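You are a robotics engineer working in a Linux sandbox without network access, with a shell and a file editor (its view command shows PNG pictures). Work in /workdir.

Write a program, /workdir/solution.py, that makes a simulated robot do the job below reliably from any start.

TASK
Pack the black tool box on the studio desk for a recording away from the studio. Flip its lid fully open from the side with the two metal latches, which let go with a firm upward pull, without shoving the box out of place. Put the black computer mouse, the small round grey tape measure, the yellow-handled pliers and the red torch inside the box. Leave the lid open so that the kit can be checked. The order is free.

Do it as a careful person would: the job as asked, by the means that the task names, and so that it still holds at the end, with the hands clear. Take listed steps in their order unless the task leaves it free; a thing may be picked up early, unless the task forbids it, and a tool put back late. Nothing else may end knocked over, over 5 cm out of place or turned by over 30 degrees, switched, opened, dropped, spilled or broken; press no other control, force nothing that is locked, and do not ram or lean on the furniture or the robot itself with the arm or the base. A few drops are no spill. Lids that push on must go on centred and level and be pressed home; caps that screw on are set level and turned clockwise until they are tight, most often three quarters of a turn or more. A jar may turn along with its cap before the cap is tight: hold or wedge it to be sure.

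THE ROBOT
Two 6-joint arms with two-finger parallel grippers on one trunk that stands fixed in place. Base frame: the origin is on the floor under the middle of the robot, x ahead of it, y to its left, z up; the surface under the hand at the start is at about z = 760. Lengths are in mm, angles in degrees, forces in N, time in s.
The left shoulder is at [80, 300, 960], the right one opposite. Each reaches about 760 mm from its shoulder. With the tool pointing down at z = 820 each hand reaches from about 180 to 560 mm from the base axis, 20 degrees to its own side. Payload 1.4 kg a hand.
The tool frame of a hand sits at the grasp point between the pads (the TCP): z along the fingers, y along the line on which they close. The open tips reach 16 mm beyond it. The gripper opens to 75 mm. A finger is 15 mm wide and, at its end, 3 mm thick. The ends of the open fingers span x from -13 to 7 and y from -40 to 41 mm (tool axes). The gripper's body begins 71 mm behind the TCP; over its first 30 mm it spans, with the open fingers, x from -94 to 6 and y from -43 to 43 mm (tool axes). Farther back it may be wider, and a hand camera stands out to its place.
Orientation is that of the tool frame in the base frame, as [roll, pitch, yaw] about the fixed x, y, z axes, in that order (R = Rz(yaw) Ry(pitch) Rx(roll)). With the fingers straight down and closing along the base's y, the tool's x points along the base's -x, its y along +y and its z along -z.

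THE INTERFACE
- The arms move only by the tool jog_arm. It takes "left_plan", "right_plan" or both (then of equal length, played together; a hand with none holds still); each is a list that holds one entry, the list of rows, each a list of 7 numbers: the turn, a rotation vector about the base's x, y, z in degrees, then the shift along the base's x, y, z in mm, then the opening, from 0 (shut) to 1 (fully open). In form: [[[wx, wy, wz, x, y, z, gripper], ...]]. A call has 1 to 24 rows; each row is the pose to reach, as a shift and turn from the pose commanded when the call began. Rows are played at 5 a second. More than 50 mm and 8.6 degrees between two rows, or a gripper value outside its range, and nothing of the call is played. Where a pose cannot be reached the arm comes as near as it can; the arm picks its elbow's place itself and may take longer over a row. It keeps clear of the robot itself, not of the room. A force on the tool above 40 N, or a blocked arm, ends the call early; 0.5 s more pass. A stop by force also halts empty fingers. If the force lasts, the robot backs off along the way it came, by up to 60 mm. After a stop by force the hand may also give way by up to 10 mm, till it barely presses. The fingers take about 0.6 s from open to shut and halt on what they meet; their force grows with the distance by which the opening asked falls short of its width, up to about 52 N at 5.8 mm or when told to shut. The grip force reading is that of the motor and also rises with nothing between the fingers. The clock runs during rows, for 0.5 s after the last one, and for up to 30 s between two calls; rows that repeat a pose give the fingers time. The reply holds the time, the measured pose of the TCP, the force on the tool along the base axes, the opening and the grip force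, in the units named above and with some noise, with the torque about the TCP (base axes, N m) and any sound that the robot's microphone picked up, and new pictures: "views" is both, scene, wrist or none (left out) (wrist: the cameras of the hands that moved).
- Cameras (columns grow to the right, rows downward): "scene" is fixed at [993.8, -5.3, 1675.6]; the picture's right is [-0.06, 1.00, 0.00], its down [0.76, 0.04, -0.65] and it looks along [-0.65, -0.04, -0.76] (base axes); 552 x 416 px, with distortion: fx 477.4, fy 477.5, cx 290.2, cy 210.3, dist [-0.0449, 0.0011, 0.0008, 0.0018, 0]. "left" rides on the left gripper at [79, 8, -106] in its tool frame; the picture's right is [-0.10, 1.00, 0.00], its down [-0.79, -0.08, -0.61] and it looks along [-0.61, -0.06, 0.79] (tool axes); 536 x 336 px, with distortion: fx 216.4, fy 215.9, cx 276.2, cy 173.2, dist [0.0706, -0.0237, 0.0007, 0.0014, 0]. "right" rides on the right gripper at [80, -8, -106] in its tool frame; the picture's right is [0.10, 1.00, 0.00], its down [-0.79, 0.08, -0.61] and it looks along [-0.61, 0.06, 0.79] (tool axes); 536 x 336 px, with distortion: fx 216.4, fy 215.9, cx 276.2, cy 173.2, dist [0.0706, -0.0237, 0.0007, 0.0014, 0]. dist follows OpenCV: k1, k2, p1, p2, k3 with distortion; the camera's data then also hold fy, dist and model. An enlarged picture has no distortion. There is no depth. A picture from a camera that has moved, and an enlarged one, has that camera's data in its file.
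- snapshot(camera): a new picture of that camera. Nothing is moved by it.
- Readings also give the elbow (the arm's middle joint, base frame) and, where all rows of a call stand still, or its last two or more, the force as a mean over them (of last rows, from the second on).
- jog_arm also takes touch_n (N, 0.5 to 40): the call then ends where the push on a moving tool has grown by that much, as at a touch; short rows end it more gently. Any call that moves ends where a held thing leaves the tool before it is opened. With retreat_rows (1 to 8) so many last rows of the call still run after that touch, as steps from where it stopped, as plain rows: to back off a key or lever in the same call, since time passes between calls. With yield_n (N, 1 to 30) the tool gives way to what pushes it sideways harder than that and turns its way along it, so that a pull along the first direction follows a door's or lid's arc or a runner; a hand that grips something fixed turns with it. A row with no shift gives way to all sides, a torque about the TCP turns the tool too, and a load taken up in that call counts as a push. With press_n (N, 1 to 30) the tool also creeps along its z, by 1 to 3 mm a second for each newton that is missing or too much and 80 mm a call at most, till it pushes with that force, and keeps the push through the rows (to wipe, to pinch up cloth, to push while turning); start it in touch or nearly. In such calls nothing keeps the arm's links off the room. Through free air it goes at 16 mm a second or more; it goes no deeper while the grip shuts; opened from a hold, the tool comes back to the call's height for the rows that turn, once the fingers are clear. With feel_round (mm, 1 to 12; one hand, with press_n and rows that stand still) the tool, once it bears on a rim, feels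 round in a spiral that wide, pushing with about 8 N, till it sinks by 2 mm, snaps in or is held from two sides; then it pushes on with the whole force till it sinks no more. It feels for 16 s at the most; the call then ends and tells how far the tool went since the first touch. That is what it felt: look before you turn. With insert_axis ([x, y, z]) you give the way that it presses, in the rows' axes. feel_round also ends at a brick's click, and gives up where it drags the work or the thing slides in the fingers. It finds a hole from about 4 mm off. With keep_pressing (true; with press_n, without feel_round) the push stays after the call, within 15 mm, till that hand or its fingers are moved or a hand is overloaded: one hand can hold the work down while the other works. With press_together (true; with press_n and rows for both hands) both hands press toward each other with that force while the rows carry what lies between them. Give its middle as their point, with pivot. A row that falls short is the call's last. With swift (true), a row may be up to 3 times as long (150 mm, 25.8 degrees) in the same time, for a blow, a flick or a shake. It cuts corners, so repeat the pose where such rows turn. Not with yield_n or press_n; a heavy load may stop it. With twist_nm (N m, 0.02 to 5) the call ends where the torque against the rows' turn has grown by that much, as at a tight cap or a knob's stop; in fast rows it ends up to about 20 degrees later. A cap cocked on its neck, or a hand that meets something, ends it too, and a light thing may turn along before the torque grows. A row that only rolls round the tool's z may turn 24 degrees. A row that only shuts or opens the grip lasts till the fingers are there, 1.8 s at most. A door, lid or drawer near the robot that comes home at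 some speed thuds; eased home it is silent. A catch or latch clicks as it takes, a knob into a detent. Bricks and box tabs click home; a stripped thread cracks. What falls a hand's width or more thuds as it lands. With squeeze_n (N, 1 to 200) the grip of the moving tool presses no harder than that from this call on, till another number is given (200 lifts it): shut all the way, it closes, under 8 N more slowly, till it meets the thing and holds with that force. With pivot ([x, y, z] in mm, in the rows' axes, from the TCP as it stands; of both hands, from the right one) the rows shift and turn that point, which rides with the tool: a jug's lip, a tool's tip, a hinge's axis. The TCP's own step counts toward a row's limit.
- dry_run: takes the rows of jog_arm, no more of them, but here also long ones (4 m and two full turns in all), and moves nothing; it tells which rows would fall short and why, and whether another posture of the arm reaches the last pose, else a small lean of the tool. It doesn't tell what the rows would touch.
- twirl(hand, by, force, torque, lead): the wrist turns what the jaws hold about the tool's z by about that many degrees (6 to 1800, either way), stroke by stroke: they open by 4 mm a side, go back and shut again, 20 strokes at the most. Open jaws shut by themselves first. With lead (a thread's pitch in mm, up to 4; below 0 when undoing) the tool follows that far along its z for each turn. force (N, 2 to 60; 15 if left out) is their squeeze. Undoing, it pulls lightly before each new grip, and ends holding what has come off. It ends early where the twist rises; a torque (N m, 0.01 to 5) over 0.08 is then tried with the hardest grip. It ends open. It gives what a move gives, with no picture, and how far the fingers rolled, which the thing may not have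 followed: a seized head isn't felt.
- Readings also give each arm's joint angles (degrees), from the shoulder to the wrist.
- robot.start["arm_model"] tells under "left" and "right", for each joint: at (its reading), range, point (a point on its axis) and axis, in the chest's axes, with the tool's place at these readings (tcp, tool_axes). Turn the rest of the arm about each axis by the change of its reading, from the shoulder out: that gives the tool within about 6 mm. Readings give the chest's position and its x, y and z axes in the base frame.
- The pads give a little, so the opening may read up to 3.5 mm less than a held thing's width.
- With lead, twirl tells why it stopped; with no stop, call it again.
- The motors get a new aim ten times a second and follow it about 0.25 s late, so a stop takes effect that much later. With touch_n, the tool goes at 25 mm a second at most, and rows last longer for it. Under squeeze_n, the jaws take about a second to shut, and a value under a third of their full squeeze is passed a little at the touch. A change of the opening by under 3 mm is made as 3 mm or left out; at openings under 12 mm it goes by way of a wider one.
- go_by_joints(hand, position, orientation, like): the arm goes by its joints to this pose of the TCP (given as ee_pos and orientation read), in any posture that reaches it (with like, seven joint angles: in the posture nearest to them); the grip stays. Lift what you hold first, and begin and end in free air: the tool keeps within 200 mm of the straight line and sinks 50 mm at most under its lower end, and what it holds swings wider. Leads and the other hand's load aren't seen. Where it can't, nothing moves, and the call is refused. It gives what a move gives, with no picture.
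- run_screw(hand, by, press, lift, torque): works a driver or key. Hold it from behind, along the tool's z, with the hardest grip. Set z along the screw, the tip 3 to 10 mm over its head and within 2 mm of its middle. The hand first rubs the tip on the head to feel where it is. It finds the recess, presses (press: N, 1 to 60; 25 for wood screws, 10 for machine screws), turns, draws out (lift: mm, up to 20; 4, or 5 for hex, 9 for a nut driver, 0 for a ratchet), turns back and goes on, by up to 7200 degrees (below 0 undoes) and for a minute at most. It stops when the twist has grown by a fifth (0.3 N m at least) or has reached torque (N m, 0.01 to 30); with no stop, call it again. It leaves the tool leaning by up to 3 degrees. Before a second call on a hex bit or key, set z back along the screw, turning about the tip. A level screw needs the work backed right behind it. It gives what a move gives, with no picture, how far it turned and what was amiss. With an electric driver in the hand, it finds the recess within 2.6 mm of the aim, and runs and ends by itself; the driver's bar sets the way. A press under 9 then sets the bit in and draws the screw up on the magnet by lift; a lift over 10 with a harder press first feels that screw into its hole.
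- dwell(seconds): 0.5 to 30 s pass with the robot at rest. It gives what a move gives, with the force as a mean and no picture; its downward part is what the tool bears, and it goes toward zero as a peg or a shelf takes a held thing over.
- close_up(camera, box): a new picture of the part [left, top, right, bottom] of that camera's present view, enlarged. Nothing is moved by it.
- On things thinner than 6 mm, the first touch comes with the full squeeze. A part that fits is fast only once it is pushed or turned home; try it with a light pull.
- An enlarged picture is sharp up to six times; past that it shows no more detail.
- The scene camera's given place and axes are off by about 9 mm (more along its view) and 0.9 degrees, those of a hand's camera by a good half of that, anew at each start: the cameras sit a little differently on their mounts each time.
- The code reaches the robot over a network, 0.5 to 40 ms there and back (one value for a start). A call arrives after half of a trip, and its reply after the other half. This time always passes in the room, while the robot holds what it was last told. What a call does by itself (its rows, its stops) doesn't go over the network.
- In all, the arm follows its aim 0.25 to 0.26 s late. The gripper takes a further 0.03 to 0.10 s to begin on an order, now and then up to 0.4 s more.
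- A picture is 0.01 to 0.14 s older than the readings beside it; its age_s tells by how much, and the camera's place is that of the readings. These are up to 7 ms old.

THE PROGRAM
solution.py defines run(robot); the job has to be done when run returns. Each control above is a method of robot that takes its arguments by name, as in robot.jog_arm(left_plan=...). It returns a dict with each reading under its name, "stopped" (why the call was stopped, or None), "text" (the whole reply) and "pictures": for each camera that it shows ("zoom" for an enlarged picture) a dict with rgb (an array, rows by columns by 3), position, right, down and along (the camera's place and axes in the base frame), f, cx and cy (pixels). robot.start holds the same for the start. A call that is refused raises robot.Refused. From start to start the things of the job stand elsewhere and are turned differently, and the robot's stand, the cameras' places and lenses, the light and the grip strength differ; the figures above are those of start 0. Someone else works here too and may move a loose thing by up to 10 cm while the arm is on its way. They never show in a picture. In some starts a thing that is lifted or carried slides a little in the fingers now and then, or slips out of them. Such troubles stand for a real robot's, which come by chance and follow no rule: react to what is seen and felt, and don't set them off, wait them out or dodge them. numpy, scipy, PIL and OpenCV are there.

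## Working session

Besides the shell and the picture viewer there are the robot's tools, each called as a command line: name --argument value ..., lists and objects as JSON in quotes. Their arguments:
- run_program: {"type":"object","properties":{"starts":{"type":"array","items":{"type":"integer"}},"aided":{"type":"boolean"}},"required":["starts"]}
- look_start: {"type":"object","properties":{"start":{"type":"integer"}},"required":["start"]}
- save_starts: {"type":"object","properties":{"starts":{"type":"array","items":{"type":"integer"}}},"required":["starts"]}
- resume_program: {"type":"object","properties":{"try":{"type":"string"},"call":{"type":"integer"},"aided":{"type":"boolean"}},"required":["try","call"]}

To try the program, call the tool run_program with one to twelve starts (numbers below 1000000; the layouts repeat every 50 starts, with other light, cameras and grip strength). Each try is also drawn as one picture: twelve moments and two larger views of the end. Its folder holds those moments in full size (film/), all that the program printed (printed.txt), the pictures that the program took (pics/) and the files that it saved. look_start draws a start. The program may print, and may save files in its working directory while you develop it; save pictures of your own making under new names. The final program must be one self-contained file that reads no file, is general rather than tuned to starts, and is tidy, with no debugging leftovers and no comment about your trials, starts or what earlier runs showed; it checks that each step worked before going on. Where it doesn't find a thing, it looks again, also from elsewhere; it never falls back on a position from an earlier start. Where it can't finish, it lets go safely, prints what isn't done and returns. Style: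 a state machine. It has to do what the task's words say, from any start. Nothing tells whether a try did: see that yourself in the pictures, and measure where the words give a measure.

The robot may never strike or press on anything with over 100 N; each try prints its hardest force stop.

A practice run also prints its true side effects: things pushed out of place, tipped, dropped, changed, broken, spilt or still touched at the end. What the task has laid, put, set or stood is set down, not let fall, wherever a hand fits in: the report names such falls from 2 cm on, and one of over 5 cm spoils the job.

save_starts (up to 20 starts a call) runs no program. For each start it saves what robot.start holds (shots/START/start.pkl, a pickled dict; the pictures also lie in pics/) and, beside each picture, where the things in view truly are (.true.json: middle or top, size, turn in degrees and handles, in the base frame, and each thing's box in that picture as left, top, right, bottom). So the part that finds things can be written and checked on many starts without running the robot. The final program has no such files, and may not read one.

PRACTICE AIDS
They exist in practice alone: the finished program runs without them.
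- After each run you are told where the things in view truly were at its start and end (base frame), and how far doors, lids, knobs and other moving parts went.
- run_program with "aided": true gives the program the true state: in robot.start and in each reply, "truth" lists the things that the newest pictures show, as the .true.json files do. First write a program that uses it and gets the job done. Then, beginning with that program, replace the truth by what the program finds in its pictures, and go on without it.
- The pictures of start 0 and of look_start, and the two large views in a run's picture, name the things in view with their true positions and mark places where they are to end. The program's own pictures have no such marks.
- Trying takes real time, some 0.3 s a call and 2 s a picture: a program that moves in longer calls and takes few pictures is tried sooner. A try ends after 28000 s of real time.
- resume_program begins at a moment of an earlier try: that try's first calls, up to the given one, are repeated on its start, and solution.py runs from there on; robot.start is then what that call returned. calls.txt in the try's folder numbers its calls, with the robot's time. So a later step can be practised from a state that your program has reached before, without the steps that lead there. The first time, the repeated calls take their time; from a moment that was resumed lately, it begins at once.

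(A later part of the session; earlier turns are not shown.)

View /workdir/runs/072_start80/film.png

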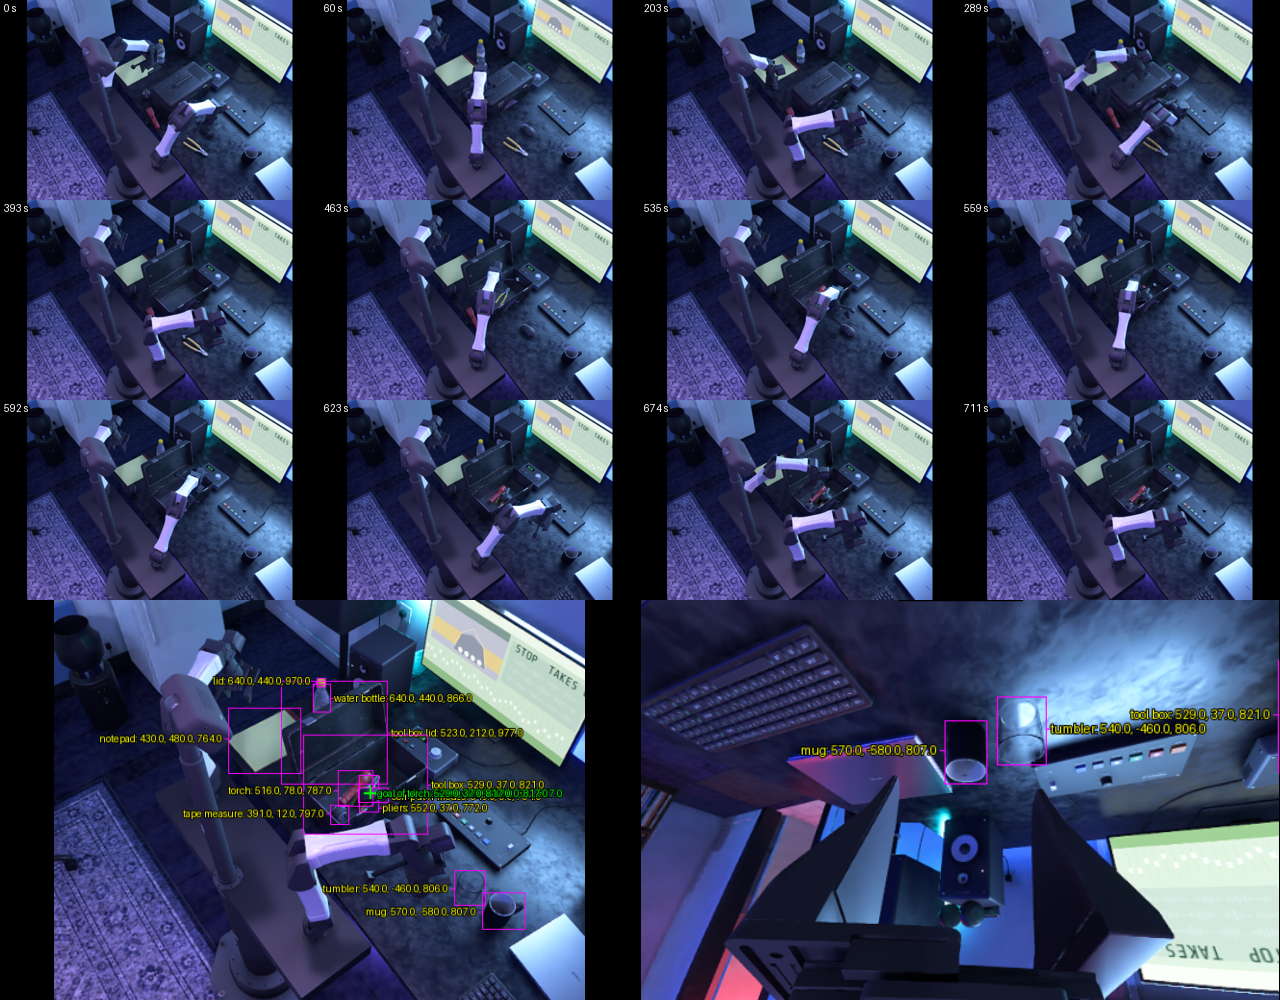

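run_program --starts '[82,99,62,53]' --aided true

```text
start 82: the program ran to its end; ended at 751 s after 344 calls; force stops 1, the hardest at 40 N; side effects: none; picture: runs/073_start82/film.png
truly, at the start (base frame, mm): tool box lid middle [560.0, 54.0, 927.0], turned to -0.0 degrees (shut 0.0, open 105.0); computer mouse middle [463.0, -303.0, 779.0], turned 115.0 degrees; tool box middle [559.0, 54.0, 821.0], turned 89.0 degrees; tape measure middle [342.0, 257.0, 793.0], turned -29.0 degrees; pliers middle [272.0, -299.0, 768.0], turned 155.0 degrees; torch middle [321.0, 3.0, 782.0], turned 32.0 degrees; tumbler middle [490.0, -460.0, 806.0], turned -90.0 degrees; notepad middle [380.0, 480.0, 764.0], turned -90.0 degrees; controller stop key middle [670.0, -302.0, 794.0], slid to -0.0 (shut 0.0, open 3.0); controller play key middle [670.0, -268.0, 794.0], slid to -0.0 (shut 0.0, open 3.0); controller undo key middle [670.0, -336.0, 794.0], slid to -0.0 (shut 0.0, open 3.0); controller record key middle [670.0, -234.0, 794.0], slid to -0.0 (shut 0.0, open 3.0); controller bounce key middle [670.0, -370.0, 794.0], slid to -0.0 (shut 0.0, open 3.0); controller arm key middle [670.0, -200.0, 794.0], slid to -0.0 (shut 0.0, open 3.0); mug middle [520.0, -580.0, 807.0], turned -30.0 degrees; water bottle middle [590.0, 440.0, 866.0], turned -90.0 degrees
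truly, at the end (base frame, mm): tool box lid middle [377.0, 65.0, 977.0], turned to 105.0 degrees (shut 0.0, open 105.0); computer mouse middle [537.0, -56.0, 785.0], turned 177.0 degrees; tool box middle [552.0, 60.0, 821.0], turned 88.0 degrees; tape measure middle [559.0, 195.0, 797.0], turned -80.0 degrees; pliers middle [590.0, 24.0, 772.0], turned 98.0 degrees; torch middle [517.0, 166.0, 786.0], turned -91.0 degrees; lid middle [590.0, 440.0, 970.0], turned -90.0 degrees; notepad middle [380.0, 480.0, 764.0], turned -90.0 degrees; tumbler middle [490.0, -460.0, 806.0], turned -90.0 degrees; water bottle middle [590.0, 440.0, 866.0], turned -90.0 degrees; mug middle [520.0, -580.0, 807.0], turned -30.0 degrees
truly, parts that move: tool box lid turns from 0 (shut) to 105 (open) degrees: -0 at the start, -0 to 105 on the way, 105 at the end; controller stop key slides from 0 (shut) to 3 (open) mm: -0 at the start, -0 to -0 on the way, -0 at the end; controller play key slides from 0 (shut) to 3 (open) mm: -0 at the start, -0 to -0 on the way, -0 at the end; controller undo key slides from 0 (shut) to 3 (open) mm: -0 at the start, -0 to -0 on the way, -0 at the end; controller record key slides from 0 (shut) to 3 (open) mm: -0 at the start, -0 to -0 on the way, -0 at the end; controller bounce key slides from 0 (shut) to 3 (open) mm: -0 at the start, -0 to -0 on the way, -0 at the end; controller arm key slides from 0 (shut) to 3 (open) mm: -0 at the start, -0 to -0 on the way, -0 at the end; interface monitor knob turns from 0 (shut) to 270 (open) degrees: 67.5 at the start, 67.5 to 67.5 on the way, 67.5 at the end
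.3]
  over 50.9 true z [136. 183.] tilt 16 
  call 194 the right forearm leant on something, up to 6 N
  set 50.9 [ 7.6 -2.8 13.1] true z [18. 69.] tilt 18 
  call 196 the right forearm leant on something, up to 8 N
  call 197 the right forearm leant on something, up to 7 N
  left true z [ 2. 21.] tilt 1 [6.5 0.9 1. ]
  spot 2 True pliers [  0.2   1.1 360.8] 0.73 true z [ 2. 21.] tilt 1 [ 6.3 -0.2  0.2]
torch Packing left [  0.6 -10.9  22.2   6.2  89.8  89.2  23.7  51.9  86.1   2.5  -4.2] -4.7 loss 7.23 fall 22.97
  hover [1.3 1.  0.4] 0.63 rival [ 0.  -0.   0.1] 0.63 true z [ 0. 44.] tilt 0 [-2.7 -1.7 -1.5]
  hover [ 3.   2.7 -0. ] 0.56 rival [-3.6 -2.5  0.1] 0.51 true z [ 0. 44.] tilt 0 [-5.7 -4.3 -1.5]
  down [-0.5 -0.8  0.6] dz -0.9 125.54
  grip 28.1 [-0.8  0.8  1. ]
  over 28.1 true z [134. 235.] tilt 28 
  set 28.1 [-1.6 -0.2  0.9] true z [  2. 102.] tilt 28 
  left true z [-6. 57.] tilt 36 [-16.5   3.4   0.8]
  spot 2 True torch [-13.1   7.  360. ] 0.54 true z [-6. 57.] tilt 36 [-3.4 -3.6  0.8]
mouse Packing right [   0.5   -9.4   -5.9   -7.    87.2 -118.5   -2.6   49.8   87.    31.8   -5.6] 5.53 loss 0.68 fall 24.52
  hover [-4.3  1.2  1.8] 0.5 rival [ -48.1  -20.5 -191.9] 0.44 true z [ 0. 38.] tilt 0 [ 2.2 -3.3 -5.7]
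  hover [ 1.9 -0.5 -1.9] 0.48 rival [ -45.8  -22.  -185.4] 0.39 true z [ 0. 38.] tilt 0 [ 0.1 -2.8 -3.8]
  down [1.3 1.6 5.8] dz -5.56 69.72
  grip 61.6 [1.4 1.6 6.3]
  over 61.6 true z [129. 240.] tilt 41 
  set 61.6 [ 0.1  0.  -0.7] true z [ -4. 106.] tilt 42 
  left true z [-5. 55.] tilt 23 [-13.1  -9.8  -4.7]
  spot 2 True mouse [-14.1  -3.4 352.4] 0.47 true z [-5. 55.] tilt 23 [ 1.  -6.4  2.9]
tape measure Packing left [  0.4  40.   -4.6   0.1  90.  125.6  -3.   51.8 -79.9  26.    5. ] 9.05 loss 0.0 fall 7.45
  hover [ 6.1 -7.9  4. ] 0.28 rival [-25.2  19.7 159.1] 0.29 true z [ 0. 67.] tilt 1 [ -7.7   5.5 177.5]
  hover [-6.6  6.5 -2.4] 0.33 rival [80.5 61.8 12.7] 0.28 true z [ 0. 67.] tilt 1 [   5.    -8.9 -176.1]
  down [ 0.7 -0.6  0.4] dz -0.71 151.33
  grip 31.9 [-0.1  2.3  0.4]
  over 31.9 true z [130. 216.] tilt 16 
  set 31.9 [ 2.5 -0.4  0.8] true z [ 3. 90.] tilt 16 
  left true z [ 4. 71.] tilt 1 [ -4.1  -6.  178.4]
  spot 2 True tape measure [ -1.9  -2.3 174.7] 0.33 true z [ 4. 71.] tilt 1 [-2.2 -3.7  3.7]
  spot 3 True tape measure [ -2.1  -0.5 177.2] 0.36 true z [ 4. 71.] tilt 1 [-2.  -5.5  1.2]
== 335 finish t 717
box fit [-2.8  1.4 -0.1] 102.61 0.33 0.15
== 344 done t 751
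The kit is in the box and the lid is open.

start 99: the program ran to its end; ended at 880 s after 417 calls; force stops 0; side effects: none; picture: runs/073_start99/film.png
truly, at the start (base frame, mm): tool box lid middle [570.0, 96.0, 927.0], turned to -0.0 degrees (shut 0.0, open 105.0); computer mouse middle [457.0, -254.0, 779.0], turned -165.0 degrees; tool box middle [569.0, 96.0, 821.0], turned 97.0 degrees; tape measure middle [297.0, 174.0, 793.0], turned 91.0 degrees; pliers middle [310.0, -361.0, 768.0], turned -107.0 degrees; torch middle [292.0, -29.0, 782.0], turned -81.0 degrees; tumbler middle [490.0, -460.0, 806.0], turned -90.0 degrees; notepad middle [380.0, 480.0, 764.0], turned -90.0 degrees; controller stop key middle [670.0, -302.0, 794.0], slid to -0.0 (shut 0.0, open 3.0); controller play key middle [670.0, -268.0, 794.0], slid to -0.0 (shut 0.0, open 3.0); controller undo key middle [670.0, -336.0, 794.0], slid to -0.0 (shut 0.0, open 3.0); controller record key middle [670.0, -234.0, 794.0], slid to -0.0 (shut 0.0, open 3.0); controller bounce key middle [670.0, -370.0, 794.0], slid to -0.0 (shut 0.0, open 3.0); controller arm key middle [670.0, -200.0, 794.0], slid to -0.0 (shut 0.0, open 3.0); mug middle [520.0, -580.0, 807.0], turned -30.0 degrees; water bottle middle [590.0, 440.0, 866.0], turned -90.0 degrees
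truly, at the end (base frame, mm): tool box lid middle [399.0, 85.0, 977.0], turned to 105.0 degrees (shut 0.0, open 105.0); computer mouse middle [614.0, 174.0, 783.0], turned -173.0 degrees; tool box middle [572.0, 111.0, 821.0], turned 98.0 degrees; tape measure middle [563.0, 189.0, 812.0], turned -85.0 degrees; pliers middle [566.0, 171.0, 772.0], turned 72.0 degrees; torch middle [515.0, 191.0, 785.0], turned 73.0 degrees; lid middle [590.0, 440.0, 970.0], turned -90.0 degrees; notepad middle [380.0, 480.0, 764.0], turned -90.0 degrees; tumbler middle [490.0, -460.0, 806.0], turned -90.0 degrees; mug middle [520.0, -580.0, 807.0], turned -30.0 degrees; water bottle middle [590.0, 440.0, 866.0], turned -90.0 degrees
truly, parts that move: tool box lid turns from 0 (shut) to 105 (open) degrees: -0 at the start, -0 to 105 on the way, 105 at the end; controller stop key slides from 0 (shut) to 3 (open) mm: -0 at the start, -0 to -0 on the way, -0 at the end; controller play key slides from 0 (shut) to 3 (open) mm: -0 at the start, -0 to -0 on the way, -0 at the end; controller undo key slides from 0 (shut) to 3 (open) mm: -0 at the start, -0 to -0 on the way, -0 at the end; controller record key slides from 0 (shut) to 3 (open) mm: -0 at the start, -0 to -0 on the way, -0 at the end; controller bounce key slides from 0 (shut) to 3 (open) mm: -0 at the start, -0 to -0 on the way, -0 at the end; controller arm key slides from 0 (shut) to 3 (open) mm: -0 at the start, -0 to -0 on the way, -0 at the end; interface speaker pair key slides from 0 (shut) to 3 (open) mm: -0 at the start, -0 to -0 on the way, -0 at the end
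 104.17
  grip 61.8 [-0.6  2.3  3.1]
  over 61.8 true z [ 67. 105.] tilt 1 
  set 61.8 [-1.2  0.7  1.6] true z [ 0. 38.] tilt 0 
  left true z [ 0. 38.] tilt 0 [23.9  2.   1.4]
  spot 2 False mouse [  2.6  -3.2 357.7] 0.57 true z [ 0. 38.] tilt 0 [21.3  5.2  3.7]
mouse Packing left [  0.5 -11.7  -7.5  -1.5  85.5  59.4 -34.   38.3  98.7  -3.8 -10.6] 8.51 loss 0.0 fall 16.34
  hover [ 7.6 -2.9  1.4] 0.48 rival [1.2 0.9 1.4] 0.49 true z [ 0. 38.] tilt 0 [13.7  8.1  2.3]
  hover [-2.1 -2.3 -1.1] 0.49 rival [  -0.1   12.7 -135.7] 0.33 true z [ 0. 38.] tilt 0 [16.4 10.3  3.5]
  down [-0.5  0.1 -3.9] dz 3.71 34.19
  grip 63.0 [-0.9  0.7 -3.1]
  over 63.0 true z [146. 201.] tilt 8 
  set 63.0 [ 2.  -0.5  8. ] true z [22. 76.] tilt 8 
  left true z [ 4. 42.] tilt 0 [30.6  5.3 -3.3]
  spot 2 True mouse [ 10.3  -2.9 349.6] 0.38 true z [ 4. 42.] tilt 0 [20.3  8.2  7.1]
  spot 3 True mouse [ 14.4  -3.2 363.1] 0.53 true z [ 4. 42.] tilt 0 [16.3  8.5 -6.4]
tape measure Packing left [  0.4 -30.1  -2.   -0.4  90.   48.4   0.5  39.5  92.6  -0.1  -8.9] 10.56 loss 0.0 fall 16.26
  hover [-1.3 -1.1  4. ] 0.29 rival [  0.1  -0.2 180.7] 0.29 true z [ 0. 67.] tilt 1 [14.7  3.6 -6.8]
  hover [-0.2  0.3 -4. ] 0.29 rival [ -0.4  -0.4 177.4] 0.3 true z [ 0. 67.] tilt 1 [13.6  2.2  1.1]
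  down [ 0.6 -0.2 -1. ] dz 1.2 110.58
  grip 31.7 [ 1.  -0.1  0.5]
  over 31.7 true z [135. 233.] tilt 32 
  set 31.7 [-1.  -0.1  7.7] true z [ 13. 111.] tilt 31 
  left true z [15. 90.] tilt 6 [14.3 13.3 -2.8]
  spot 2 True tape measure [  8.7   1.2 180.2] 0.23 true z [15. 90.] tilt 6 [  5.6  12.1 176.9]
  spot 3 True tape measure [  7.9   4.8 180.9] 0.26 true z [15. 90.] tilt 6 [  6.4   8.5 176.3]
  spot 4 True tape measure [ 67.6  19.3 368.9] 0.28 true z [15. 90.] tilt 6 [-53.3  -6.  -11.8]
  spot 2 True tape measure [  59.6 -143.   357.3] 0.31 true z [15. 90.] tilt 6 [-45.3 156.3  -0.2]
  spot 3 True tape measure [  56.5 -142.5  362.7] 0.32 true z [15. 90.] tilt 6 [-42.3 155.9  -5.5]
  spot 4 True tape measure [  56.1 -142.5  364.6] 0.3 true z [15. 90.] tilt 6 [-41.8 155.9  -7.4]
  spot 2 False tape measure [ 258.2 -156.   203.2] 0.25 true z [15. 90.] tilt 6 [116.  169.3 153.9]
  spot 3 False tape measure [ 258.6 -143.4  413.2] 0.28 true z [15. 90.] tilt 6 [115.6 156.7 -56. ]
  spot 4 False tape measure [ 262.9 -216.8  137.8] 0.31 true z [15. 90.] tilt 6 [ 111.4 -129.9 -140.6]
== 410 finish t 856
box fit [ 8.2 -1.8 -0.4] 106.02 0.32 0.18
== 417 done t 880
The kit is in the box and the lid is open.

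start 62: the program ran to its end; ended at 634 s after 328 calls; force stops 0; side effects: none; picture: runs/073_start62/film.png
truly, at the start (base frame, mm): tool box lid middle [520.0, 64.0, 927.0], turned to -0.0 degrees (shut 0.0, open 105.0); computer mouse middle [457.0, -335.0, 779.0], turned 149.0 degrees; tool box middle [521.0, 64.0, 821.0], turned -78.0 degrees; tape measure middle [242.0, 65.0, 793.0], turned -143.0 degrees; pliers middle [296.0, -244.0, 768.0], turned -6.0 degrees; torch middle [242.0, -141.0, 782.0], turned 19.0 degrees; notepad middle [380.0, 480.0, 764.0], turned -90.0 degrees; tumbler middle [490.0, -460.0, 806.0], turned -90.0 degrees; water bottle middle [590.0, 440.0, 866.0], turned -90.0 degrees; lid middle [590.0, 440.0, 970.0], turned -90.0 degrees; controller stop key middle [670.0, -302.0, 794.0], slid to -0.0 (shut 0.0, open 3.0); controller play key middle [670.0, -268.0, 794.0], slid to -0.0 (shut 0.0, open 3.0); controller undo key middle [670.0, -336.0, 794.0], slid to -0.0 (shut 0.0, open 3.0); controller record key middle [670.0, -234.0, 794.0], slid to -0.0 (shut 0.0, open 3.0); controller bounce key middle [670.0, -370.0, 794.0], slid to -0.0 (shut 0.0, open 3.0); controller arm key middle [670.0, -200.0, 794.0], slid to -0.0 (shut 0.0, open 3.0)
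truly, at the end (base frame, mm): tool box lid middle [678.0, 104.0, 977.0], turned to 105.0 degrees (shut 0.0, open 105.0); computer mouse middle [517.0, 23.0, 797.0], turned 10.0 degrees; tool box middle [508.0, 62.0, 821.0], turned -76.0 degrees; tape measure middle [459.0, 118.0, 797.0], turned -102.0 degrees; pliers middle [508.0, 30.0, 772.0], turned -80.0 degrees; torch middle [529.0, 152.0, 786.0], turned -65.0 degrees; lid middle [590.0, 440.0, 970.0], turned -90.0 degrees; notepad middle [380.0, 480.0, 764.0], turned -90.0 degrees; tumbler middle [490.0, -460.0, 806.0], turned -90.0 degrees; mug middle [520.0, -580.0, 807.0], turned -30.0 degrees; water bottle middle [590.0, 440.0, 866.0], turned -90.0 degrees
truly, parts that move: tool box lid turns from 0 (shut) to 105 (open) degrees: -0 at the start, -0 to 105 on the way, 105 at the end; controller stop key slides from 0 (shut) to 3 (open) mm: -0 at the start, -0 to -0 on the way, -0 at the end; controller play key slides from 0 (shut) to 3 (open) mm: -0 at the start, -0 to -0 on the way, -0 at the end; controller undo key slides from 0 (shut) to 3 (open) mm: -0 at the start, -0 to -0 on the way, -0 at the end; controller record key slides from 0 (shut) to 3 (open) mm: -0 at the start, -0 to -0 on the way, -0 at the end; controller bounce key slides from 0 (shut) to 3 (open) mm: -0 at the start, -0 to -0 on the way, -0 at the end; controller arm key slides from 0 (shut) to 3 (open) mm: -0 at the start, -0 to -0 on the way, -0 at the end; interface mute key slides from 0 (shut) to 3 (open) mm: -0 at the start, -0 to -0 on the way, -0 at the end
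124.47
  grip 49.4 [-2.1 -0.   3.7]
  over 49.4 true z [137. 159.] tilt 8 
  set 49.4 [ 1.7 -1.1  0.3] true z [ 4. 27.] tilt 8 
  left true z [ 2. 21.] tilt 1 [-10.2   6.1  -0.6]
  spot 2 True pliers [ -2.1   2.7 360.9] 0.66 true z [ 2. 21.] tilt 1 [-8.2  3.4 -1.4]
torch Packing right [ -0.5 -15.7  -7.2  -9.2  90.  -84.5  23.9  24.3 -63.1  -6.8  32.3] 18.75 loss 0.0 fall 8.05
  hover [-3.3 -1.1 -0.1] 0.57 rival [ 0.1  0.1 -0. ] 0.57 true z [ 0. 44.] tilt 0 [1.3 3.1 0. ]
  hover [-0.5  0.5  0.1] 0.43 rival [-0.1 -0.1 -0.3] 0.43 true z [ 0. 44.] tilt 0 [ 1.8  2.6 -0.1]
  down [-1.  -0.1  1.2] dz -1.38 116.04
  grip 28.9 [ 0.5 -2.1  0.9]
  over 28.6 true z [119. 203.] tilt 46 
  set 28.6 [0.9 0.8 4.5] true z [-5. 78.] tilt 47 
  left true z [ 4. 48.] tilt 0 [-2.1  8.6  2.9]
  spot 2 True torch [ -2.6  -5.1 354.7] 0.38 true z [ 4. 48.] tilt 0 [ 0.5 13.7  8.2]
  spot 3 True torch [  5.1   0.4 363.7] 0.57 true z [ 4. 48.] tilt 0 [-7.2  8.3 -0.8]
mouse Packing right [  0.5 -14.9   2.3  -2.2  86.8  45.5  -6.4  10.8 -77.3 -19.4   6.5] 15.66 loss 0.0 fall 15.47
  hover [-6.2 -2.7 -0.9] 0.47 rival [-2.7  1.8  5.8] 0.48 true z [ 0. 38.] tilt 0 [ 5.1 11.   3.8]
  hover [-2.2  1.   1.5] 0.49 rival [   3.4   -0.2 -181.5] 0.36 true z [ 0. 38.] tilt 0 [6.9 9.8 2.3]
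  down [-1.1  0.7  2.5] dz -2.65 75.94
  grip 61.8 [-1.5  0.2  2.7]
  over 61.8 true z [147. 199.] tilt 7 
  set 61.8 [ 1.9 -0.2  1.8] true z [13. 66.] tilt 7 
  left true z [11. 63.] tilt 8 [-0.5  5.  -3.2]
  spot 2 True mouse [ 9.2  4.7 -4.3] 0.54 true z [11. 63.] tilt 8 [-9.7  0.3  1.1]
tape measure Packing left [  0.5  -1.8  -0.5   0.1  90.  -62.9 -36.3  11.6  76.5  -1.7  -0.2] 22.08 loss 0.0 fall 0.09
  hover [-3.9  0.8 -3.7] 0.4 rival [-0.1  0.   0.3] 0.4 true z [ 0. 67.] tilt 1 [-0.1  1.4  1.3]
  hover [-0.4  0.6 -3.2] 0.37 rival [  -0.    -0.1 -180.1] 0.37 true z [ 0. 67.] tilt 1 [-0.8  0.8  3.7]
  down [ 0.9  0.5 -0.5] dz 0.56 124.04
  grip 31.9 [2.2 0.9 0.6]
  over 31.9 true z [122. 194.] tilt 4 
  set 31.9 [ 0.7 -0.4 11. ] true z [ 4. 74.] tilt 2 
  left true z [ 4. 71.] tilt 1 [-2.2  6.9  1.6]
  spot 2 True tape measure [  2.    2.3 178.2] 0.36 true z [ 4. 71.] tilt 1 [  -4.1    4.6 -176.6]
  spot 3 True tape measure [  2.    1.9 352. ] 0.31 true z [ 4. 71.] tilt 1 [-4.2  5.   9.6]
  spot 4 True tape measure [  2.4  -5.6 181. ] 0.36 true z [ 4. 71.] tilt 1 [  -4.6   12.5 -179.4]
== 321 finish t 610
box fit [-2.7 -3.6 -0.8] 105.93 0.33 0.24
== 328 done t 634
The kit is in the box and the lid is open.

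start 53: the program ran to its end; ended at 1373 s after 557 calls; force stops 0; side effects: tape measure on the floor; desk glass was pushed out of place; tool box was pushed out of place; tool box lid is still touched; picture: runs/073_start53/film.png
truly, at the start (base frame, mm): tool box lid middle [499.0, 205.0, 927.0], turned to -0.0 degrees (shut 0.0, open 105.0); computer mouse middle [556.0, -205.0, 779.0], turned 80.0 degrees; tool box middle [498.0, 205.0, 821.0], turned 92.0 degrees; tape measure middle [310.0, 192.0, 793.0], turned -117.0 degrees; pliers middle [376.0, -199.0, 768.0], turned 67.0 degrees; torch middle [285.0, 21.0, 782.0], turned 63.0 degrees; tumbler middle [540.0, -360.0, 806.0], turned -90.0 degrees; mug middle [570.0, -480.0, 807.0], turned -30.0 degrees; controller bounce key middle [720.0, -270.0, 794.0], slid to -0.0 (shut 0.0, open 3.0); controller undo key middle [720.0, -236.0, 794.0], slid to -0.0 (shut 0.0, open 3.0); controller stop key middle [720.0, -202.0, 794.0], slid to -0.0 (shut 0.0, open 3.0); controller play key middle [720.0, -168.0, 794.0], slid to -0.0 (shut 0.0, open 3.0); controller record key middle [720.0, -134.0, 794.0], slid to -0.0 (shut 0.0, open 3.0); controller level fader middle [765.0, -335.0, 798.0], slid to 35.0 (shut 0.0, open 70.0); notepad middle [430.0, 580.0, 764.0], turned -90.0 degrees; transport controller middle [760.0, -220.0, 775.0], turned -90.0 degrees
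truly, at the end (base frame, mm): tool box lid middle [213.0, -200.0, 979.0], turned to 103.4 degrees (shut 0.0, open 105.0); computer mouse middle [605.0, -242.0, 779.0], turned 162.0 degrees; tool box middle [375.0, -258.0, 822.0], turned 70.0 degrees; pliers middle [372.0, -309.0, 772.0], turned -86.0 degrees; torch middle [258.0, 30.0, 779.0], turned 67.0 degrees; notepad middle [430.0, 580.0, 764.0], turned -90.0 degrees; lid middle [640.0, 540.0, 970.0], turned -90.0 degrees; water bottle middle [640.0, 540.0, 866.0], turned -90.0 degrees
truly, parts that move: tool box lid turns from 0 (shut) to 105 (open) degrees: -0 at the start, -0 to 105 on the way, 103.4 at the end; controller bounce key slides from 0 (shut) to 3 (open) mm: -0 at the start, -0 to -0 on the way, -0 at the end; controller undo key slides from 0 (shut) to 3 (open) mm: -0 at the start, -0 to -0 on the way, -0 at the end; controller stop key slides from 0 (shut) to 3 (open) mm: -0 at the start, -0 to -0 on the way, -0 at the end; controller play key slides from 0 (shut) to 3 (open) mm: -0 at the start, -0 to -0 on the way, -0 at the end; controller record key slides from 0 (shut) to 3 (open) mm: -0 at the start, -0 to -0 on the way, -0 at the end; controller level fader slides from 0 (shut) to 70 (open) mm: 35 at the start, 35 to 35 on the way, 35 at the end; controller arm key slides from 0 (shut) to 3 (open) mm: -0 at the start, -0 to -0 on the way, -0 at the end
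439 recover t 1069
  call 442 the right upper arm leant on something, up to 5 N
box fit [-24.9  36.3  -8.7] 100.09 0.11 0.03
box fit [-91.4 -68.2  -5.5] 85.17 0.17 0.1
  call 453 the right upper arm leant on something, up to 7 N
box fit [-85.3 -31.1  -1.1] 101.53 0.17 0.1
recover: the box is not where it was
== 455 recover t 1112
box fit [11.4 -3.2 -3.5] 105.48 0.08 0.02
  call 464 the right upper arm leant on something, up to 7 N
box fit [-95.2 -60.7  -4.4] 88.52 0.18 0.12
  call 466 the right upper arm leant on something, up to 4 N
box fit [-91.8 -61.9  -5.9] 88.46 0.18 0.1
recover: the box is not where it was
== 471 recover t 1155
box fit [-22.9 -40.1   2.8] 108.0 0.1 -0.0
box fit [-79.3  89.1  -6.7] 96.15 0.17 0.15
  call 482 the right upper arm leant on something, up to 7 N
box fit [-87.  -52.7  -9.3] 84.12 0.15 0.13
recover: the box is not where it was
== 484 recover t 1181
box fit [-6.6 10.3  8.2] 0.0 0.06 0.04
box fit [-91.3 -42.3  -3.8] 96.98 0.18 0.07
  call 495 the right upper arm leant on something, up to 8 N
  call 496 the right upper arm leant on something, up to 8 N
box fit [-111.9  -52.7   -8.6] 83.76 0.17 0.11
recover: the box is not where it was
== 498 recover t 1215
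box fit [-17.7  -1.1   4. ] 3.88 0.07 0.05
box fit [-83.  -72.   -6.4] 87.29 0.15 0.12
  call 511 the right upper arm leant on something, up to 5 N
box fit [-85.3 -48.9  -4.6] 92.48 0.16 0.11
recover: the box is not where it was
== 514 recover t 1260
box fit [ 9.7  8.9 10.4] 89.5 0.05 0.05
  call 521 the right upper arm leant on something, up to 8 N
box fit [-90.5 -31.4  -2.9] 93.34 0.15 0.11
  call 527 the right upper arm leant on something, up to 6 N
box fit [-88.3 -60.5  -1.7] 93.18 0.14 0.12
recover: the box is not where it was
== 529 recover t 1302
box fit [-18.1  10.1   1.4] 91.34 0.05 0.05
  call 536 the right upper arm leant on something, up to 8 N
  call 537 the right upper arm leant on something, up to 11 N
box fit [-84.5 -52.1  -6.6] 96.42 0.14 0.08
box fit [ -90.7 -112.1   -0.9] 95.25 0.16 0.05
recover: the box is not where it was
== 543 recover t 1334
box fit [-17.8 -36.4  -0. ] 108.0 0.08 0.03
box fit [-81.4 -75.6  -3.3] 102.05 0.15 0.12
  call 554 the right upper arm leant on something, up to 5 N
  call 555 the right upper arm leant on something, up to 6 N
box fit [-79.2 -58.4  -4.7] 101.28 0.16 0.11
recover: the box is not where it was
== 557 recover t 1366
Not done: the torch is not in the box; the mouse is not in the box; the tape measure is not in the box.
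```

```bash
cd /workdir/runs; cut -c1-190 073_start53/printed.txt | sed -n 1,95p
```

```text
== 0 survey t 0
matches 1180 box [499.5 194.   90.3] 0.67
brink 221.47 -4.4 chest 159.03 -1.2
pliers [ 360.4 -207.4  426.1] 0.81 [15.6  8.4  0.9]
torch [282.1  13.8  62.4] 0.77 [2.9 7.2 0.6]
mouse [ 547.5 -219.2  167.9] 0.58 [ 8.5 14.2  2.1]
tape measure [311.  185.   60.4] 0.66 [  -1.     7.  -177.4]
== 48 find_latches t 85
fittings [499.5 194.   90.3] 0.3 0.01 0.17 0.06
tape measure Staging left [   0.5    1.8    1.4   -0.1   89.8  309.2  -85.5 -152.3] 11.3 loss 11.0 fall 0.0
  hover [2.4 5.5 3. ] 0.34 rival [  1.4   0.1 168.2] 0.36 true z [ 0. 67.] tilt 1 [ -3.4   1.5 179.6]
  hover [2.  0.  1.2] 0.31 rival [ -3.4  -0.2 172.7] 0.31 true z [ 0. 67.] tilt 1 [  -3.8    5.1 -179.7]
  down [-0.3  0.5 -0.1] dz 0.16 132.1
  grip 31.8 [ 0.5 -0.5  0.2]
  over 31.8 true z [ 56. 127.] tilt 3 
  set 31.8 [ 0.3 -2.   8.5] true z [ 0. 69.] tilt 1 
  left true z [ 0. 67.] tilt 1 [   9.8   11.  -178.8]
  spot 2 False tape measure [  2.    0.1 361. ] 0.44 true z [ 0. 67.] tilt 1 [   7.8   10.9 -179.8]
== 91 unlatch t 216
lift left 18 [-0.3  1.  -7.5 -7.6 -0.2] 18 Knock [ -5.6  12.9   7.4 -55.3] 8
  call 107 STOP row 1 (left hand): the held thing left the tool
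unlatch: the carry bar is not in the hand
== 109 recover t 262
  adrift left [ 0.6 -1.1  1. ]
  adrift right [ 1.9 -0.5 -1.1]
box fit [-5.1  6.   0.2] 0.23 0.44 0
== 122 unlatch t 283
lift left 18 [-0.1 -0.1 -7.6 -8.2 -0.2] 18 Knock [ -8.4  14.2   8.6 -60.4] 8
150 blow 0 width 22.0 | lid 2.4 z 1 9 box [ 9.1 11.9] 0.0
168 set back [-10.5  12.7   0.2] latched False | lid 2.4 z 1 10 box [ 9.1 11.9] 0.0
box fit [-1.7 -2.4  0.3] 3.89 0.42 0.16
== 175 open_lid t 385
lift left 103 [ 0.7  2.7 -5.  27.  -0. ] 15 None
192 lifted 21.8 [ 0.5 -0.3  0.8] | lid 102.6 z 1 201 box [ 9.2 11.9] 0.0
198 left | lid 105.0 z 1 199 box [ 9.2 11.9] 0.0
box fit [-13.1   2.4   0.3] 102.34 0.3 0.25
box fit [-5.   1.8 -0.1] 104.12 0.42 0.28
208 end | lid 105.0 z 1 199 box [ 9.2 11.9] 0.0
pliers Packing right [ -0.5 -11.7  -1.1 -21.9  90.  -33.5  -5.7  29.8 -66.3 -19.6  26.4] 19.31 loss 0.0 fall 10.35
  hover [-0.6 -0.3 -0.3] 0.68 rival [  -0.1   -0.  -359.9] 0.68 true z [-2. 17.] tilt 1 [16.2  8.6  1.2]
  hover [-0.4 -0.9 -0.2] 0.65 rival [ 0.3 -0.2 -0.3] 0.65 true z [-2. 17.] tilt 1 [16.6  9.5  1.4]
  down [-1.7 -1.5  1.9] dz -2.13 110.0
  grip 52.8 [-1.   2.4  2.5]
  over 52.8 true z [116. 170.] tilt 27 
  set 52.8 [1.  0.6 3.8] true z [-8. 46.] tilt 28 
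  left true z [ 2. 21.] tilt 1 [-4.3  5.9 -1.2]
  call 245 the right wrist leant on something, up to 9 N
  spot 2 True pliers [  4.1   0.4 358.3] 0.65 true z [ 2. 21.] tilt 1 [ -99.4 -127.5  -22.5]
torch Packing left [ 1.  -3.1  8.1 -8.7 68.8 60.1 35.9 14.  75.7 -3.2  4.1] 7.28 loss 12.62 fall -0.01
  call 252 heard: thud
  hover [-13.7   5.4  -3.1] 0.22 rival [-10.1   5.    9.4] 0.53 true z [-13.  51.] tilt 72 [-10.4  10.8   7.6]
== 256 find t 579
  call 259 the right upper arm leant on something, up to 9 N
  spot 2 False torch [-26.2   6.6   6.2] 0.57 true z [-13.  51.] tilt 72 [ 2.1  9.6 -1.6]
mouse Packing right [  0.5   3.6   3.6   0.7  77.2 -45.3   5.7  16.9 -69.7 -15.8  21.3] 12.95 loss 0.0 fall 17.84
  call 266 STOP row 8 (right hand): the arm was blocked (upper arm on something outside)
  call 266 the right upper arm leant on something, up to 41 N
pick: the right arm met something on its way
== 266 recover t 603
  call 267 the right upper arm leant on something, up to 4 N
  call 268 the right upper arm leant on something, up to 5 N
  adrift left [ 0.1  1.3 -0.2]
  call 269 the right upper arm leant on something, up to 5 N
  call 271 the right upper arm leant on something, up to 6 N
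  adrift right [ 0.8 -1.4 -8.5]
box fit [-22.8  20.5  -2. ] 108.0 0.09 0.07
box fit [-85.2  95.    1.9] 95.55 0.17 0.14
box fit [-109.5  108.8   -3.2] 0.0 0.16 0.15
recover: the box is not where it was
== 283 recover t 644
box fit [18.5  3.9 -5.6] 106.62 0.06 0.05
  call 290 the right upper arm leant on something, up to 6 N
box fit [-88.3 -63.2  -1.2] 93.98 0.18 0.13
box fit [-93.8 -44.5  -3.6] 87.62 0.16 0.12
recover: the box is not where it was
== 299 recover t 689
box fit [-30.  -38.   -6.7] 101.24 0.11 0.05
box fit [-93.1 -52.   -8. ] 105.45 0.15 0.09
  call 310 the right upper arm leant on something, up to 7 N
box fit [-84. -68.  -4.] 108.0 0.16 0.13
recover: the box is not where it was
== 312 recover t 718
box fit [-28.9  26.1 -11.2] 1.13 0.1 0.04
box fit [-17.8 -84.2 -19.7] 85.87 0.16 0.1
  call 325 the right upper arm leant on something, up to 6 N
box fit [-89.4 -62.8  -6.2] 92.95 0.17 0.1
recover: the box is not where it was
== 327 recover t 764
box fit [-17.1  -9.9   3.4] 2.41 0.08 0.05
  call 334 the right upper arm leant on something, up to 7 N
box fit [-86.5  -5.   -5.4] 93.7 0.14 0.11
  call 336 the right upper arm leant on something, up to 4 N
  call 338 the right upper arm leant on something, up to 7 N
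box fit [-99.1 -88.1  -4.4] 95.69 0.14 0.12
recover: the box is not where it was
```

View /workdir/runs/073_start53/film.png

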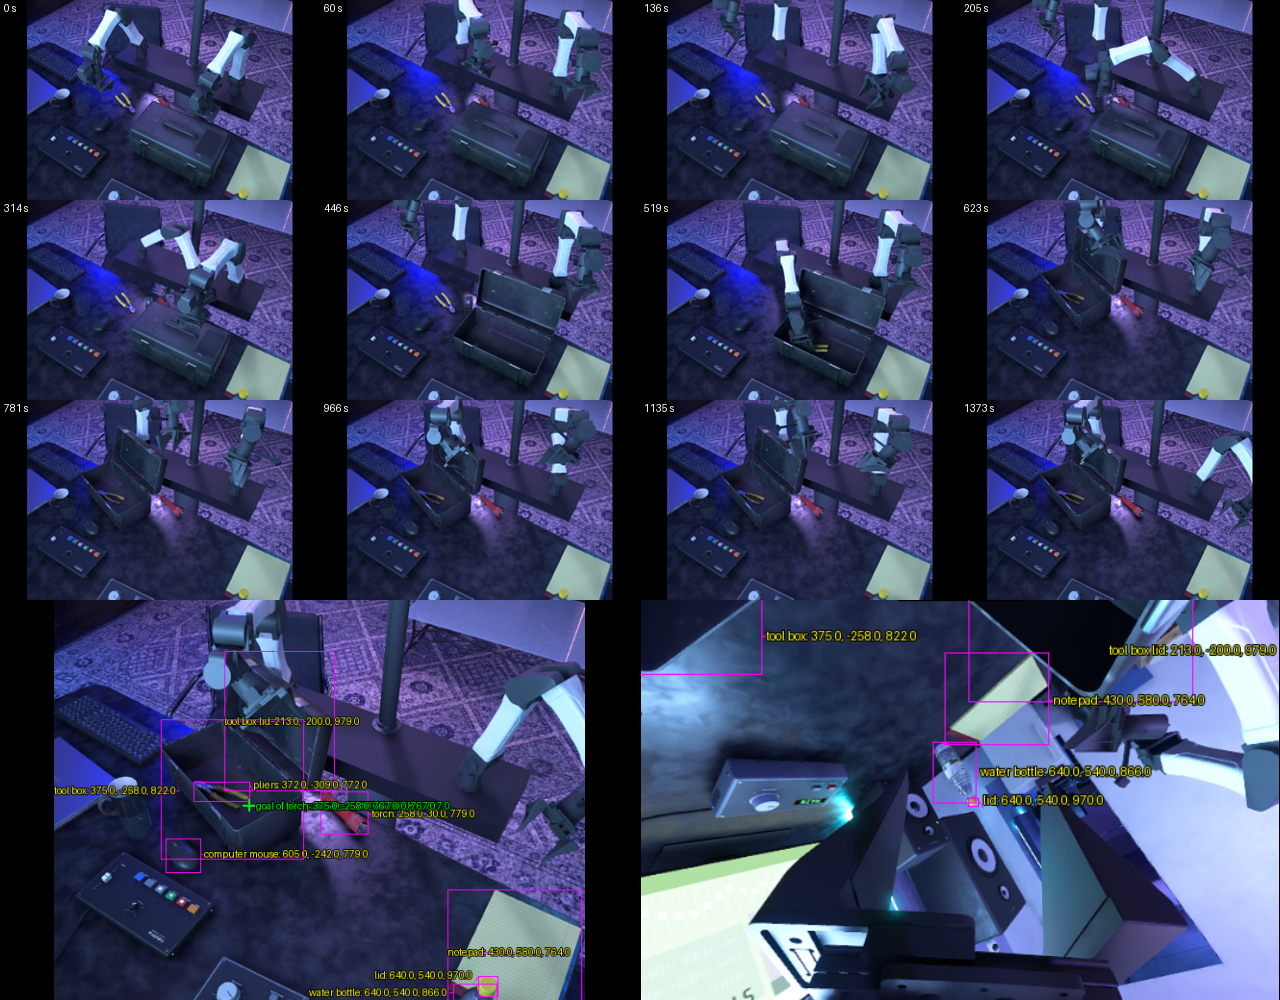

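```bash
cd /workdir/dev; export OMP_NUM_THREADS=1 OPENBLAS_NUM_THREADS=1; cat p1_kin.py | sed -n 95,323p
```

```text
        values = score(trials.reshape(-1, points.shape[1])).reshape(len(points), children)
        points = trials[np.arange(len(points)), values.argmax(1)]
    return points, values.max(1)


def peaks(points, values, apart, count):
    """Indices of the best points that lie apart from each other."""
    found, left = [], np.argsort(-values)
    while len(left) and len(found) < count:
        found.append(left[0])
        left = left[np.linalg.norm(points[left] - points[left[0]], axis=1) > apart]
    return found


def search(score, low, high, count=2000, rounds=6):
    """Best point and score between two corners."""
    low, high = np.array(low, float), np.array(high, float)
    points = RANDOM.uniform(low, high, (count, len(low)))
    return climb(score, points, 0.12 * (high - low), rounds, max(count // 200, 8), max(count // 6, 200), low, high)


# -------------------------------------------------------------- kinematics
# Joints: base yaw, shoulder, elbow, wrist pitch, wrist yaw, roll (degrees).

Q_LOW = np.array([-120.0, -88.0, 2.0, -88.0, -88.0, -118.0])
Q_HIGH = np.array([120.0, 118.0, 175.0, 88.0, 88.0, 118.0])
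ZEROS = {side: np.zeros(6) for side in SIDES}  # true angles less readings, once calibrated
CAMERA = np.array([80.0, 0.0, -106.0])
SHOULDER, UPPER_ARM, FOREARM, WRIST, HAND, CRANK = 20.0, 264.0, 252.2, 74.0, 166.3, 44.0
FOREARM_BEND = np.arctan2(60.0, 245.0)


def arm_base(side):
    return np.array([60.0, 300.0 * SIDES[side], 960.0])


def forward(side, q):
    """TCP, tool axes and the points (shoulder, elbow, forearm root, wrist, wrist centre, wrist motor)."""
    yaw, shoulder, elbow, pitch, swing, roll = np.moveaxis(np.radians(q), -1, 0)[..., None]
    out = np.concatenate([np.cos(yaw), np.sin(yaw), 0 * yaw], -1)
    across = np.cross(UP, out)

    def along(angle):
        return np.sin(angle) * out + np.cos(angle) * UP

    slope = shoulder + elbow + pitch
    p_shoulder = arm_base(side) + SHOULDER * out
    p_elbow = p_shoulder + UPPER_ARM * along(shoulder)
    p_wrist = p_elbow + FOREARM * along(shoulder + elbow - FOREARM_BEND)
    p_centre = p_wrist + WRIST * along(slope)
    z = np.cos(swing) * along(slope) + np.sin(swing) * across
    x0 = along(slope + np.pi / 2)
    x = np.cos(roll) * x0 + np.sin(roll) * np.cross(z, x0)
    p_root = p_elbow + 60 * along(shoulder + elbow - np.pi / 2)
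    points = np.stack([p_shoulder, p_elbow, p_root, p_wrist, p_centre, p_centre - 84 * x0], -2)
    return p_centre + HAND * z + CRANK * x, np.stack([x, np.cross(z, x), z], -1), points


def inverse(side, p, axes, nearest=False):
    """Joint angles for a tool pose (or a stack of them); out of reach they are NaN, or the nearest."""
    x, z = axes[..., 0], axes[..., 2]
    w = p - HAND * z - CRANK * x - arm_base(side)
    x, z = np.broadcast_to(x, w.shape), np.broadcast_to(z, w.shape)
    yaw = np.arctan2(w[..., 1], w[..., 0])
    out = np.stack([np.cos(yaw), np.sin(yaw), 0 * yaw], -1)
    swing = np.arcsin(np.clip((z * np.cross(UP, out)).sum(-1), -1, 1))
    slope = np.arctan2((z * out).sum(-1), z[..., 2]) % (2 * np.pi)
    r = (w * out).sum(-1) - WRIST * np.sin(slope) - SHOULDER
    h = w[..., 2] - WRIST * np.cos(slope)
    cosine = (r * r + h * h - UPPER_ARM ** 2 - FOREARM ** 2) / (2 * UPPER_ARM * FOREARM)
    bend = np.arccos(np.clip(cosine, -1, 1) if nearest else np.where(abs(cosine) <= 1, cosine, np.nan))
    shoulder = np.arctan2(r, h) - np.arctan2(FOREARM * np.sin(bend), UPPER_ARM + FOREARM * np.cos(bend))
    elbow = bend + FOREARM_BEND
    x0 = np.cos(slope)[..., None] * out - np.sin(slope)[..., None] * UP
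    roll = np.arctan2((x * np.cross(z, x0)).sum(-1), (x * x0).sum(-1))
    return np.degrees(np.stack([yaw, shoulder, elbow, slope - shoulder - elbow, swing, roll], -1))


def swung(side, q, shift):
    """The posture in which the three big joints alone have moved the fingertips by `shift`."""
    def tips(q):
        tcp, axes, _ = forward(side, q)
        return tcp + 16 * axes[..., 2]

    target, nudges = tips(q) + shift, np.eye(3, 6)
    for _ in range(3):
        levers = (tips(q[..., None, :] + 0.01 * nudges) - tips(q)[..., None, :]) / 0.01
        damped = levers @ np.swapaxes(levers, -1, -2) + 0.1 * np.eye(3)
        q = q + apply(np.linalg.inv(np.nan_to_num(damped, nan=0.0) + 1e-9 * np.eye(3)) @ levers, target - tips(q)) @ nudges
    return q


def joint_room(side, q):
    """Degrees left to the nearest joint limit or to the stretched elbow."""
    q = q - ZEROS[side]
    room = np.minimum(q - Q_LOW, Q_HIGH - q).min(-1)
    return np.nan_to_num(np.minimum(room, (q[..., 2] - 25.0) / 2), nan=-99.0)


# -------------------------------------------------------------- collisions

class Solid:
    """A box with rounded edges; with zero half sizes also a capsule or a ball."""

    def __init__(self, centre, half=(0, 0, 0), axes=np.eye(3), radius=0.0):
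        self.centre, self.half = np.asarray(centre, float), np.asarray(half, float)
        self.axes, self.radius = axes, radius

    def distance(self, points):
        d = abs((points - self.centre) @ self.axes) - self.half
        outside = np.maximum(d, 0)
        return np.sqrt((outside * outside).sum(-1)) + np.minimum(d.max(-1), 0) - self.radius

    def hides(self, eye, points):
        start, ray = (eye - self.centre) @ self.axes, (points - eye) @ self.axes + 1e-9
        a, b = (-self.half - self.radius - start) / ray, (self.half + self.radius - start) / ray
        return np.maximum(np.minimum(a, b).max(-1), 0) < np.minimum(np.maximum(a, b).min(-1), 1)


class Balls:
    """Several balls as one obstacle."""

    def __init__(self, centres, radii):
        self.centres, self.radii = centres, radii

    def distance(self, points):
        squares = (points * points).sum(-1)[..., None] - 2 * points @ self.centres.T + (self.centres ** 2).sum(-1)
        return (np.sqrt(np.maximum(squares, 0)) - self.radii).min(-1)


DESK_TOP = Solid([700, 0, DESK - 100], [1500, 1500, 100])
CHEST = Solid([50, 0, 835], [128, 445, 40])
MAST = Solid([0, 0, 1300], [0, 0, 450], radius=40)


def hand_balls(opening):
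    """Balls (x, y, z, radius) in the tool frame that cover fingers, body and camera."""
    finger = [(2, 12, 4), (-6, 12, 4), (1, -2, 5), (-16, -2, 5), (-1, -20, 7), (-30, -20, 7),
              (-3, -42, 10), (-27, -42, 10), (-51, -42, 10), (-6, -68, 13), (-44, -68, 13), (-82, -68, 13)]
    balls = [(x, s * (opening / 2 + r - 2), z, r) for x, z, r in finger for s in (-1, 1)]
    balls += [(x, y, -86, 18) for x in (-12, -76) for y in (-27, 0, 27)]
    balls += [(-44, 0, -120, 33), (2, 0, -126, 9), (26, 0, -123, 9), (52, 0, -120, 9), (84, 0, -113, 22)]
    return np.array(balls, float)


ARM_MIX = np.array([(1 - t, t, 0, 0, 0, 0) for t in (0.4, 0.6, 0.8, 1.0)]
                   + [(0, 0, 1 - t, t, 0, 0) for t in np.linspace(0, 1, 8)]
                   + [(0, 0, 0, 0.5, 0.5, 0), (0, 0, 0, 0, 1, 0), (0, 0, 0, 0, 0.45, 0.55), (0, 0, 0, 0, 0, 1)])
ARM_RADII = np.array([40] * 4 + [36] + [32] * 5 + [36, 42, 36, 35, 39, 39], float)


def arm_balls(side, q, hand):
    """Centres (..., n, 3) and radii (n) of balls over the whole arm; `hand` are those in the tool frame."""
    tcp, axes, points = forward(side, q)
    centres = [tcp[..., None, :] + hand[:, :3] @ np.swapaxes(axes, -1, -2), ARM_MIX @ points]
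    return np.concatenate(centres, -2), np.concatenate([hand[:, 3], ARM_RADII])


def gap(centres, radii, solids):
    return np.min([(solid.distance(centres) - radii).min(-1) for solid in solids], 0)


def clearance(side, q, hand, solids):
    """Smallest gap in mm between the arm and the solids, or the hand and its own shoulder, for each posture."""
    centres, radii = arm_balls(side, np.nan_to_num(q), hand)
    shoulder = gap(centres[..., :len(hand), :], hand[:, 3], [Solid(arm_base(side), radius=66)])
    return np.where(np.isnan(q).any(-1), -99.0, np.minimum(gap(centres, radii, solids), shoulder))


def straddle(point, axes, opening, floor):
    """How far back along the fingers the TCP must stay from a point for their tips to clear a floor."""
    tips = hand_balls(opening)[:8]
    lowest = (axes[..., 2, :] @ tips[:, :3].T - tips[:, 3]).min(-1)
    return np.maximum(floor - lowest - point[..., 2], 0) / np.maximum(-axes[..., 2, 2], 0.1)


Q_WEIGHT = np.array([1.0, 1.0, 0.8, 0.6, 0.5, 0.3])


def joint_line(a, b, step=2.0):
    count = int(np.linalg.norm((b - a) * Q_WEIGHT) / step) + 1
    return a + (b - a) * np.linspace(0, 1, count + 1)[:, None]


def find_path(start, goal, is_free, rounds=1200):
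    """Corners of a free path in joint space (two random trees, then short cuts), or None."""
    def passable(a, b):
        return is_free(joint_line(a, b)).all()

    if passable(start, goal):
        return [start, goal]
    trees = [([start], [None]), ([goal], [None])]

    def grow(tree, target):
        nodes, parents = tree
        near = int(np.argmin(np.linalg.norm((np.array(nodes) - target) * Q_WEIGHT, axis=1)))
        line = joint_line(nodes[near], target)
        free = np.append(is_free(line), False)
        reach = int(np.argmin(free)) - 1
        if reach > 0:
            nodes.append(line[reach] if reach == len(line) - 1 else line[(reach + 1) * 2 // 3])
            parents.append(near)
        return reach > 0, reach == len(line) - 1

    def branch(tree):
        nodes, parents = tree
        index, out = len(nodes) - 1, []
        while index is not None:
            out.append(nodes[index])
            index = parents[index]
        return out

    for i in range(rounds):
        middle = start + (goal - start) * RANDOM.uniform()
        spread = np.array([15, 25, 25, 30, 20, 20]) * (0.5 + min(i / 150, 1.5))
        target = np.clip(middle + RANDOM.normal(size=6) * spread, Q_LOW + 5, Q_HIGH - 5)
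        first, second = trees[i % 2], trees[1 - i % 2]
        if grow(first, target)[0] and grow(second, first[0][-1])[1]:
            break
    else:
        return None
    path = branch(trees[0])[::-1] + branch(trees[1])[1:]
    for _ in range(40):
        i, j = sorted(RANDOM.choice(len(path) - 1, 2))
        a = path[i] + (path[i + 1] - path[i]) * RANDOM.uniform()
        b = path[j] + (path[j + 1] - path[j]) * RANDOM.uniform()
        if i < j and passable(a, b):
            path = path[:i + 1] + [a, b] + path[j + 1:]
    return path
```

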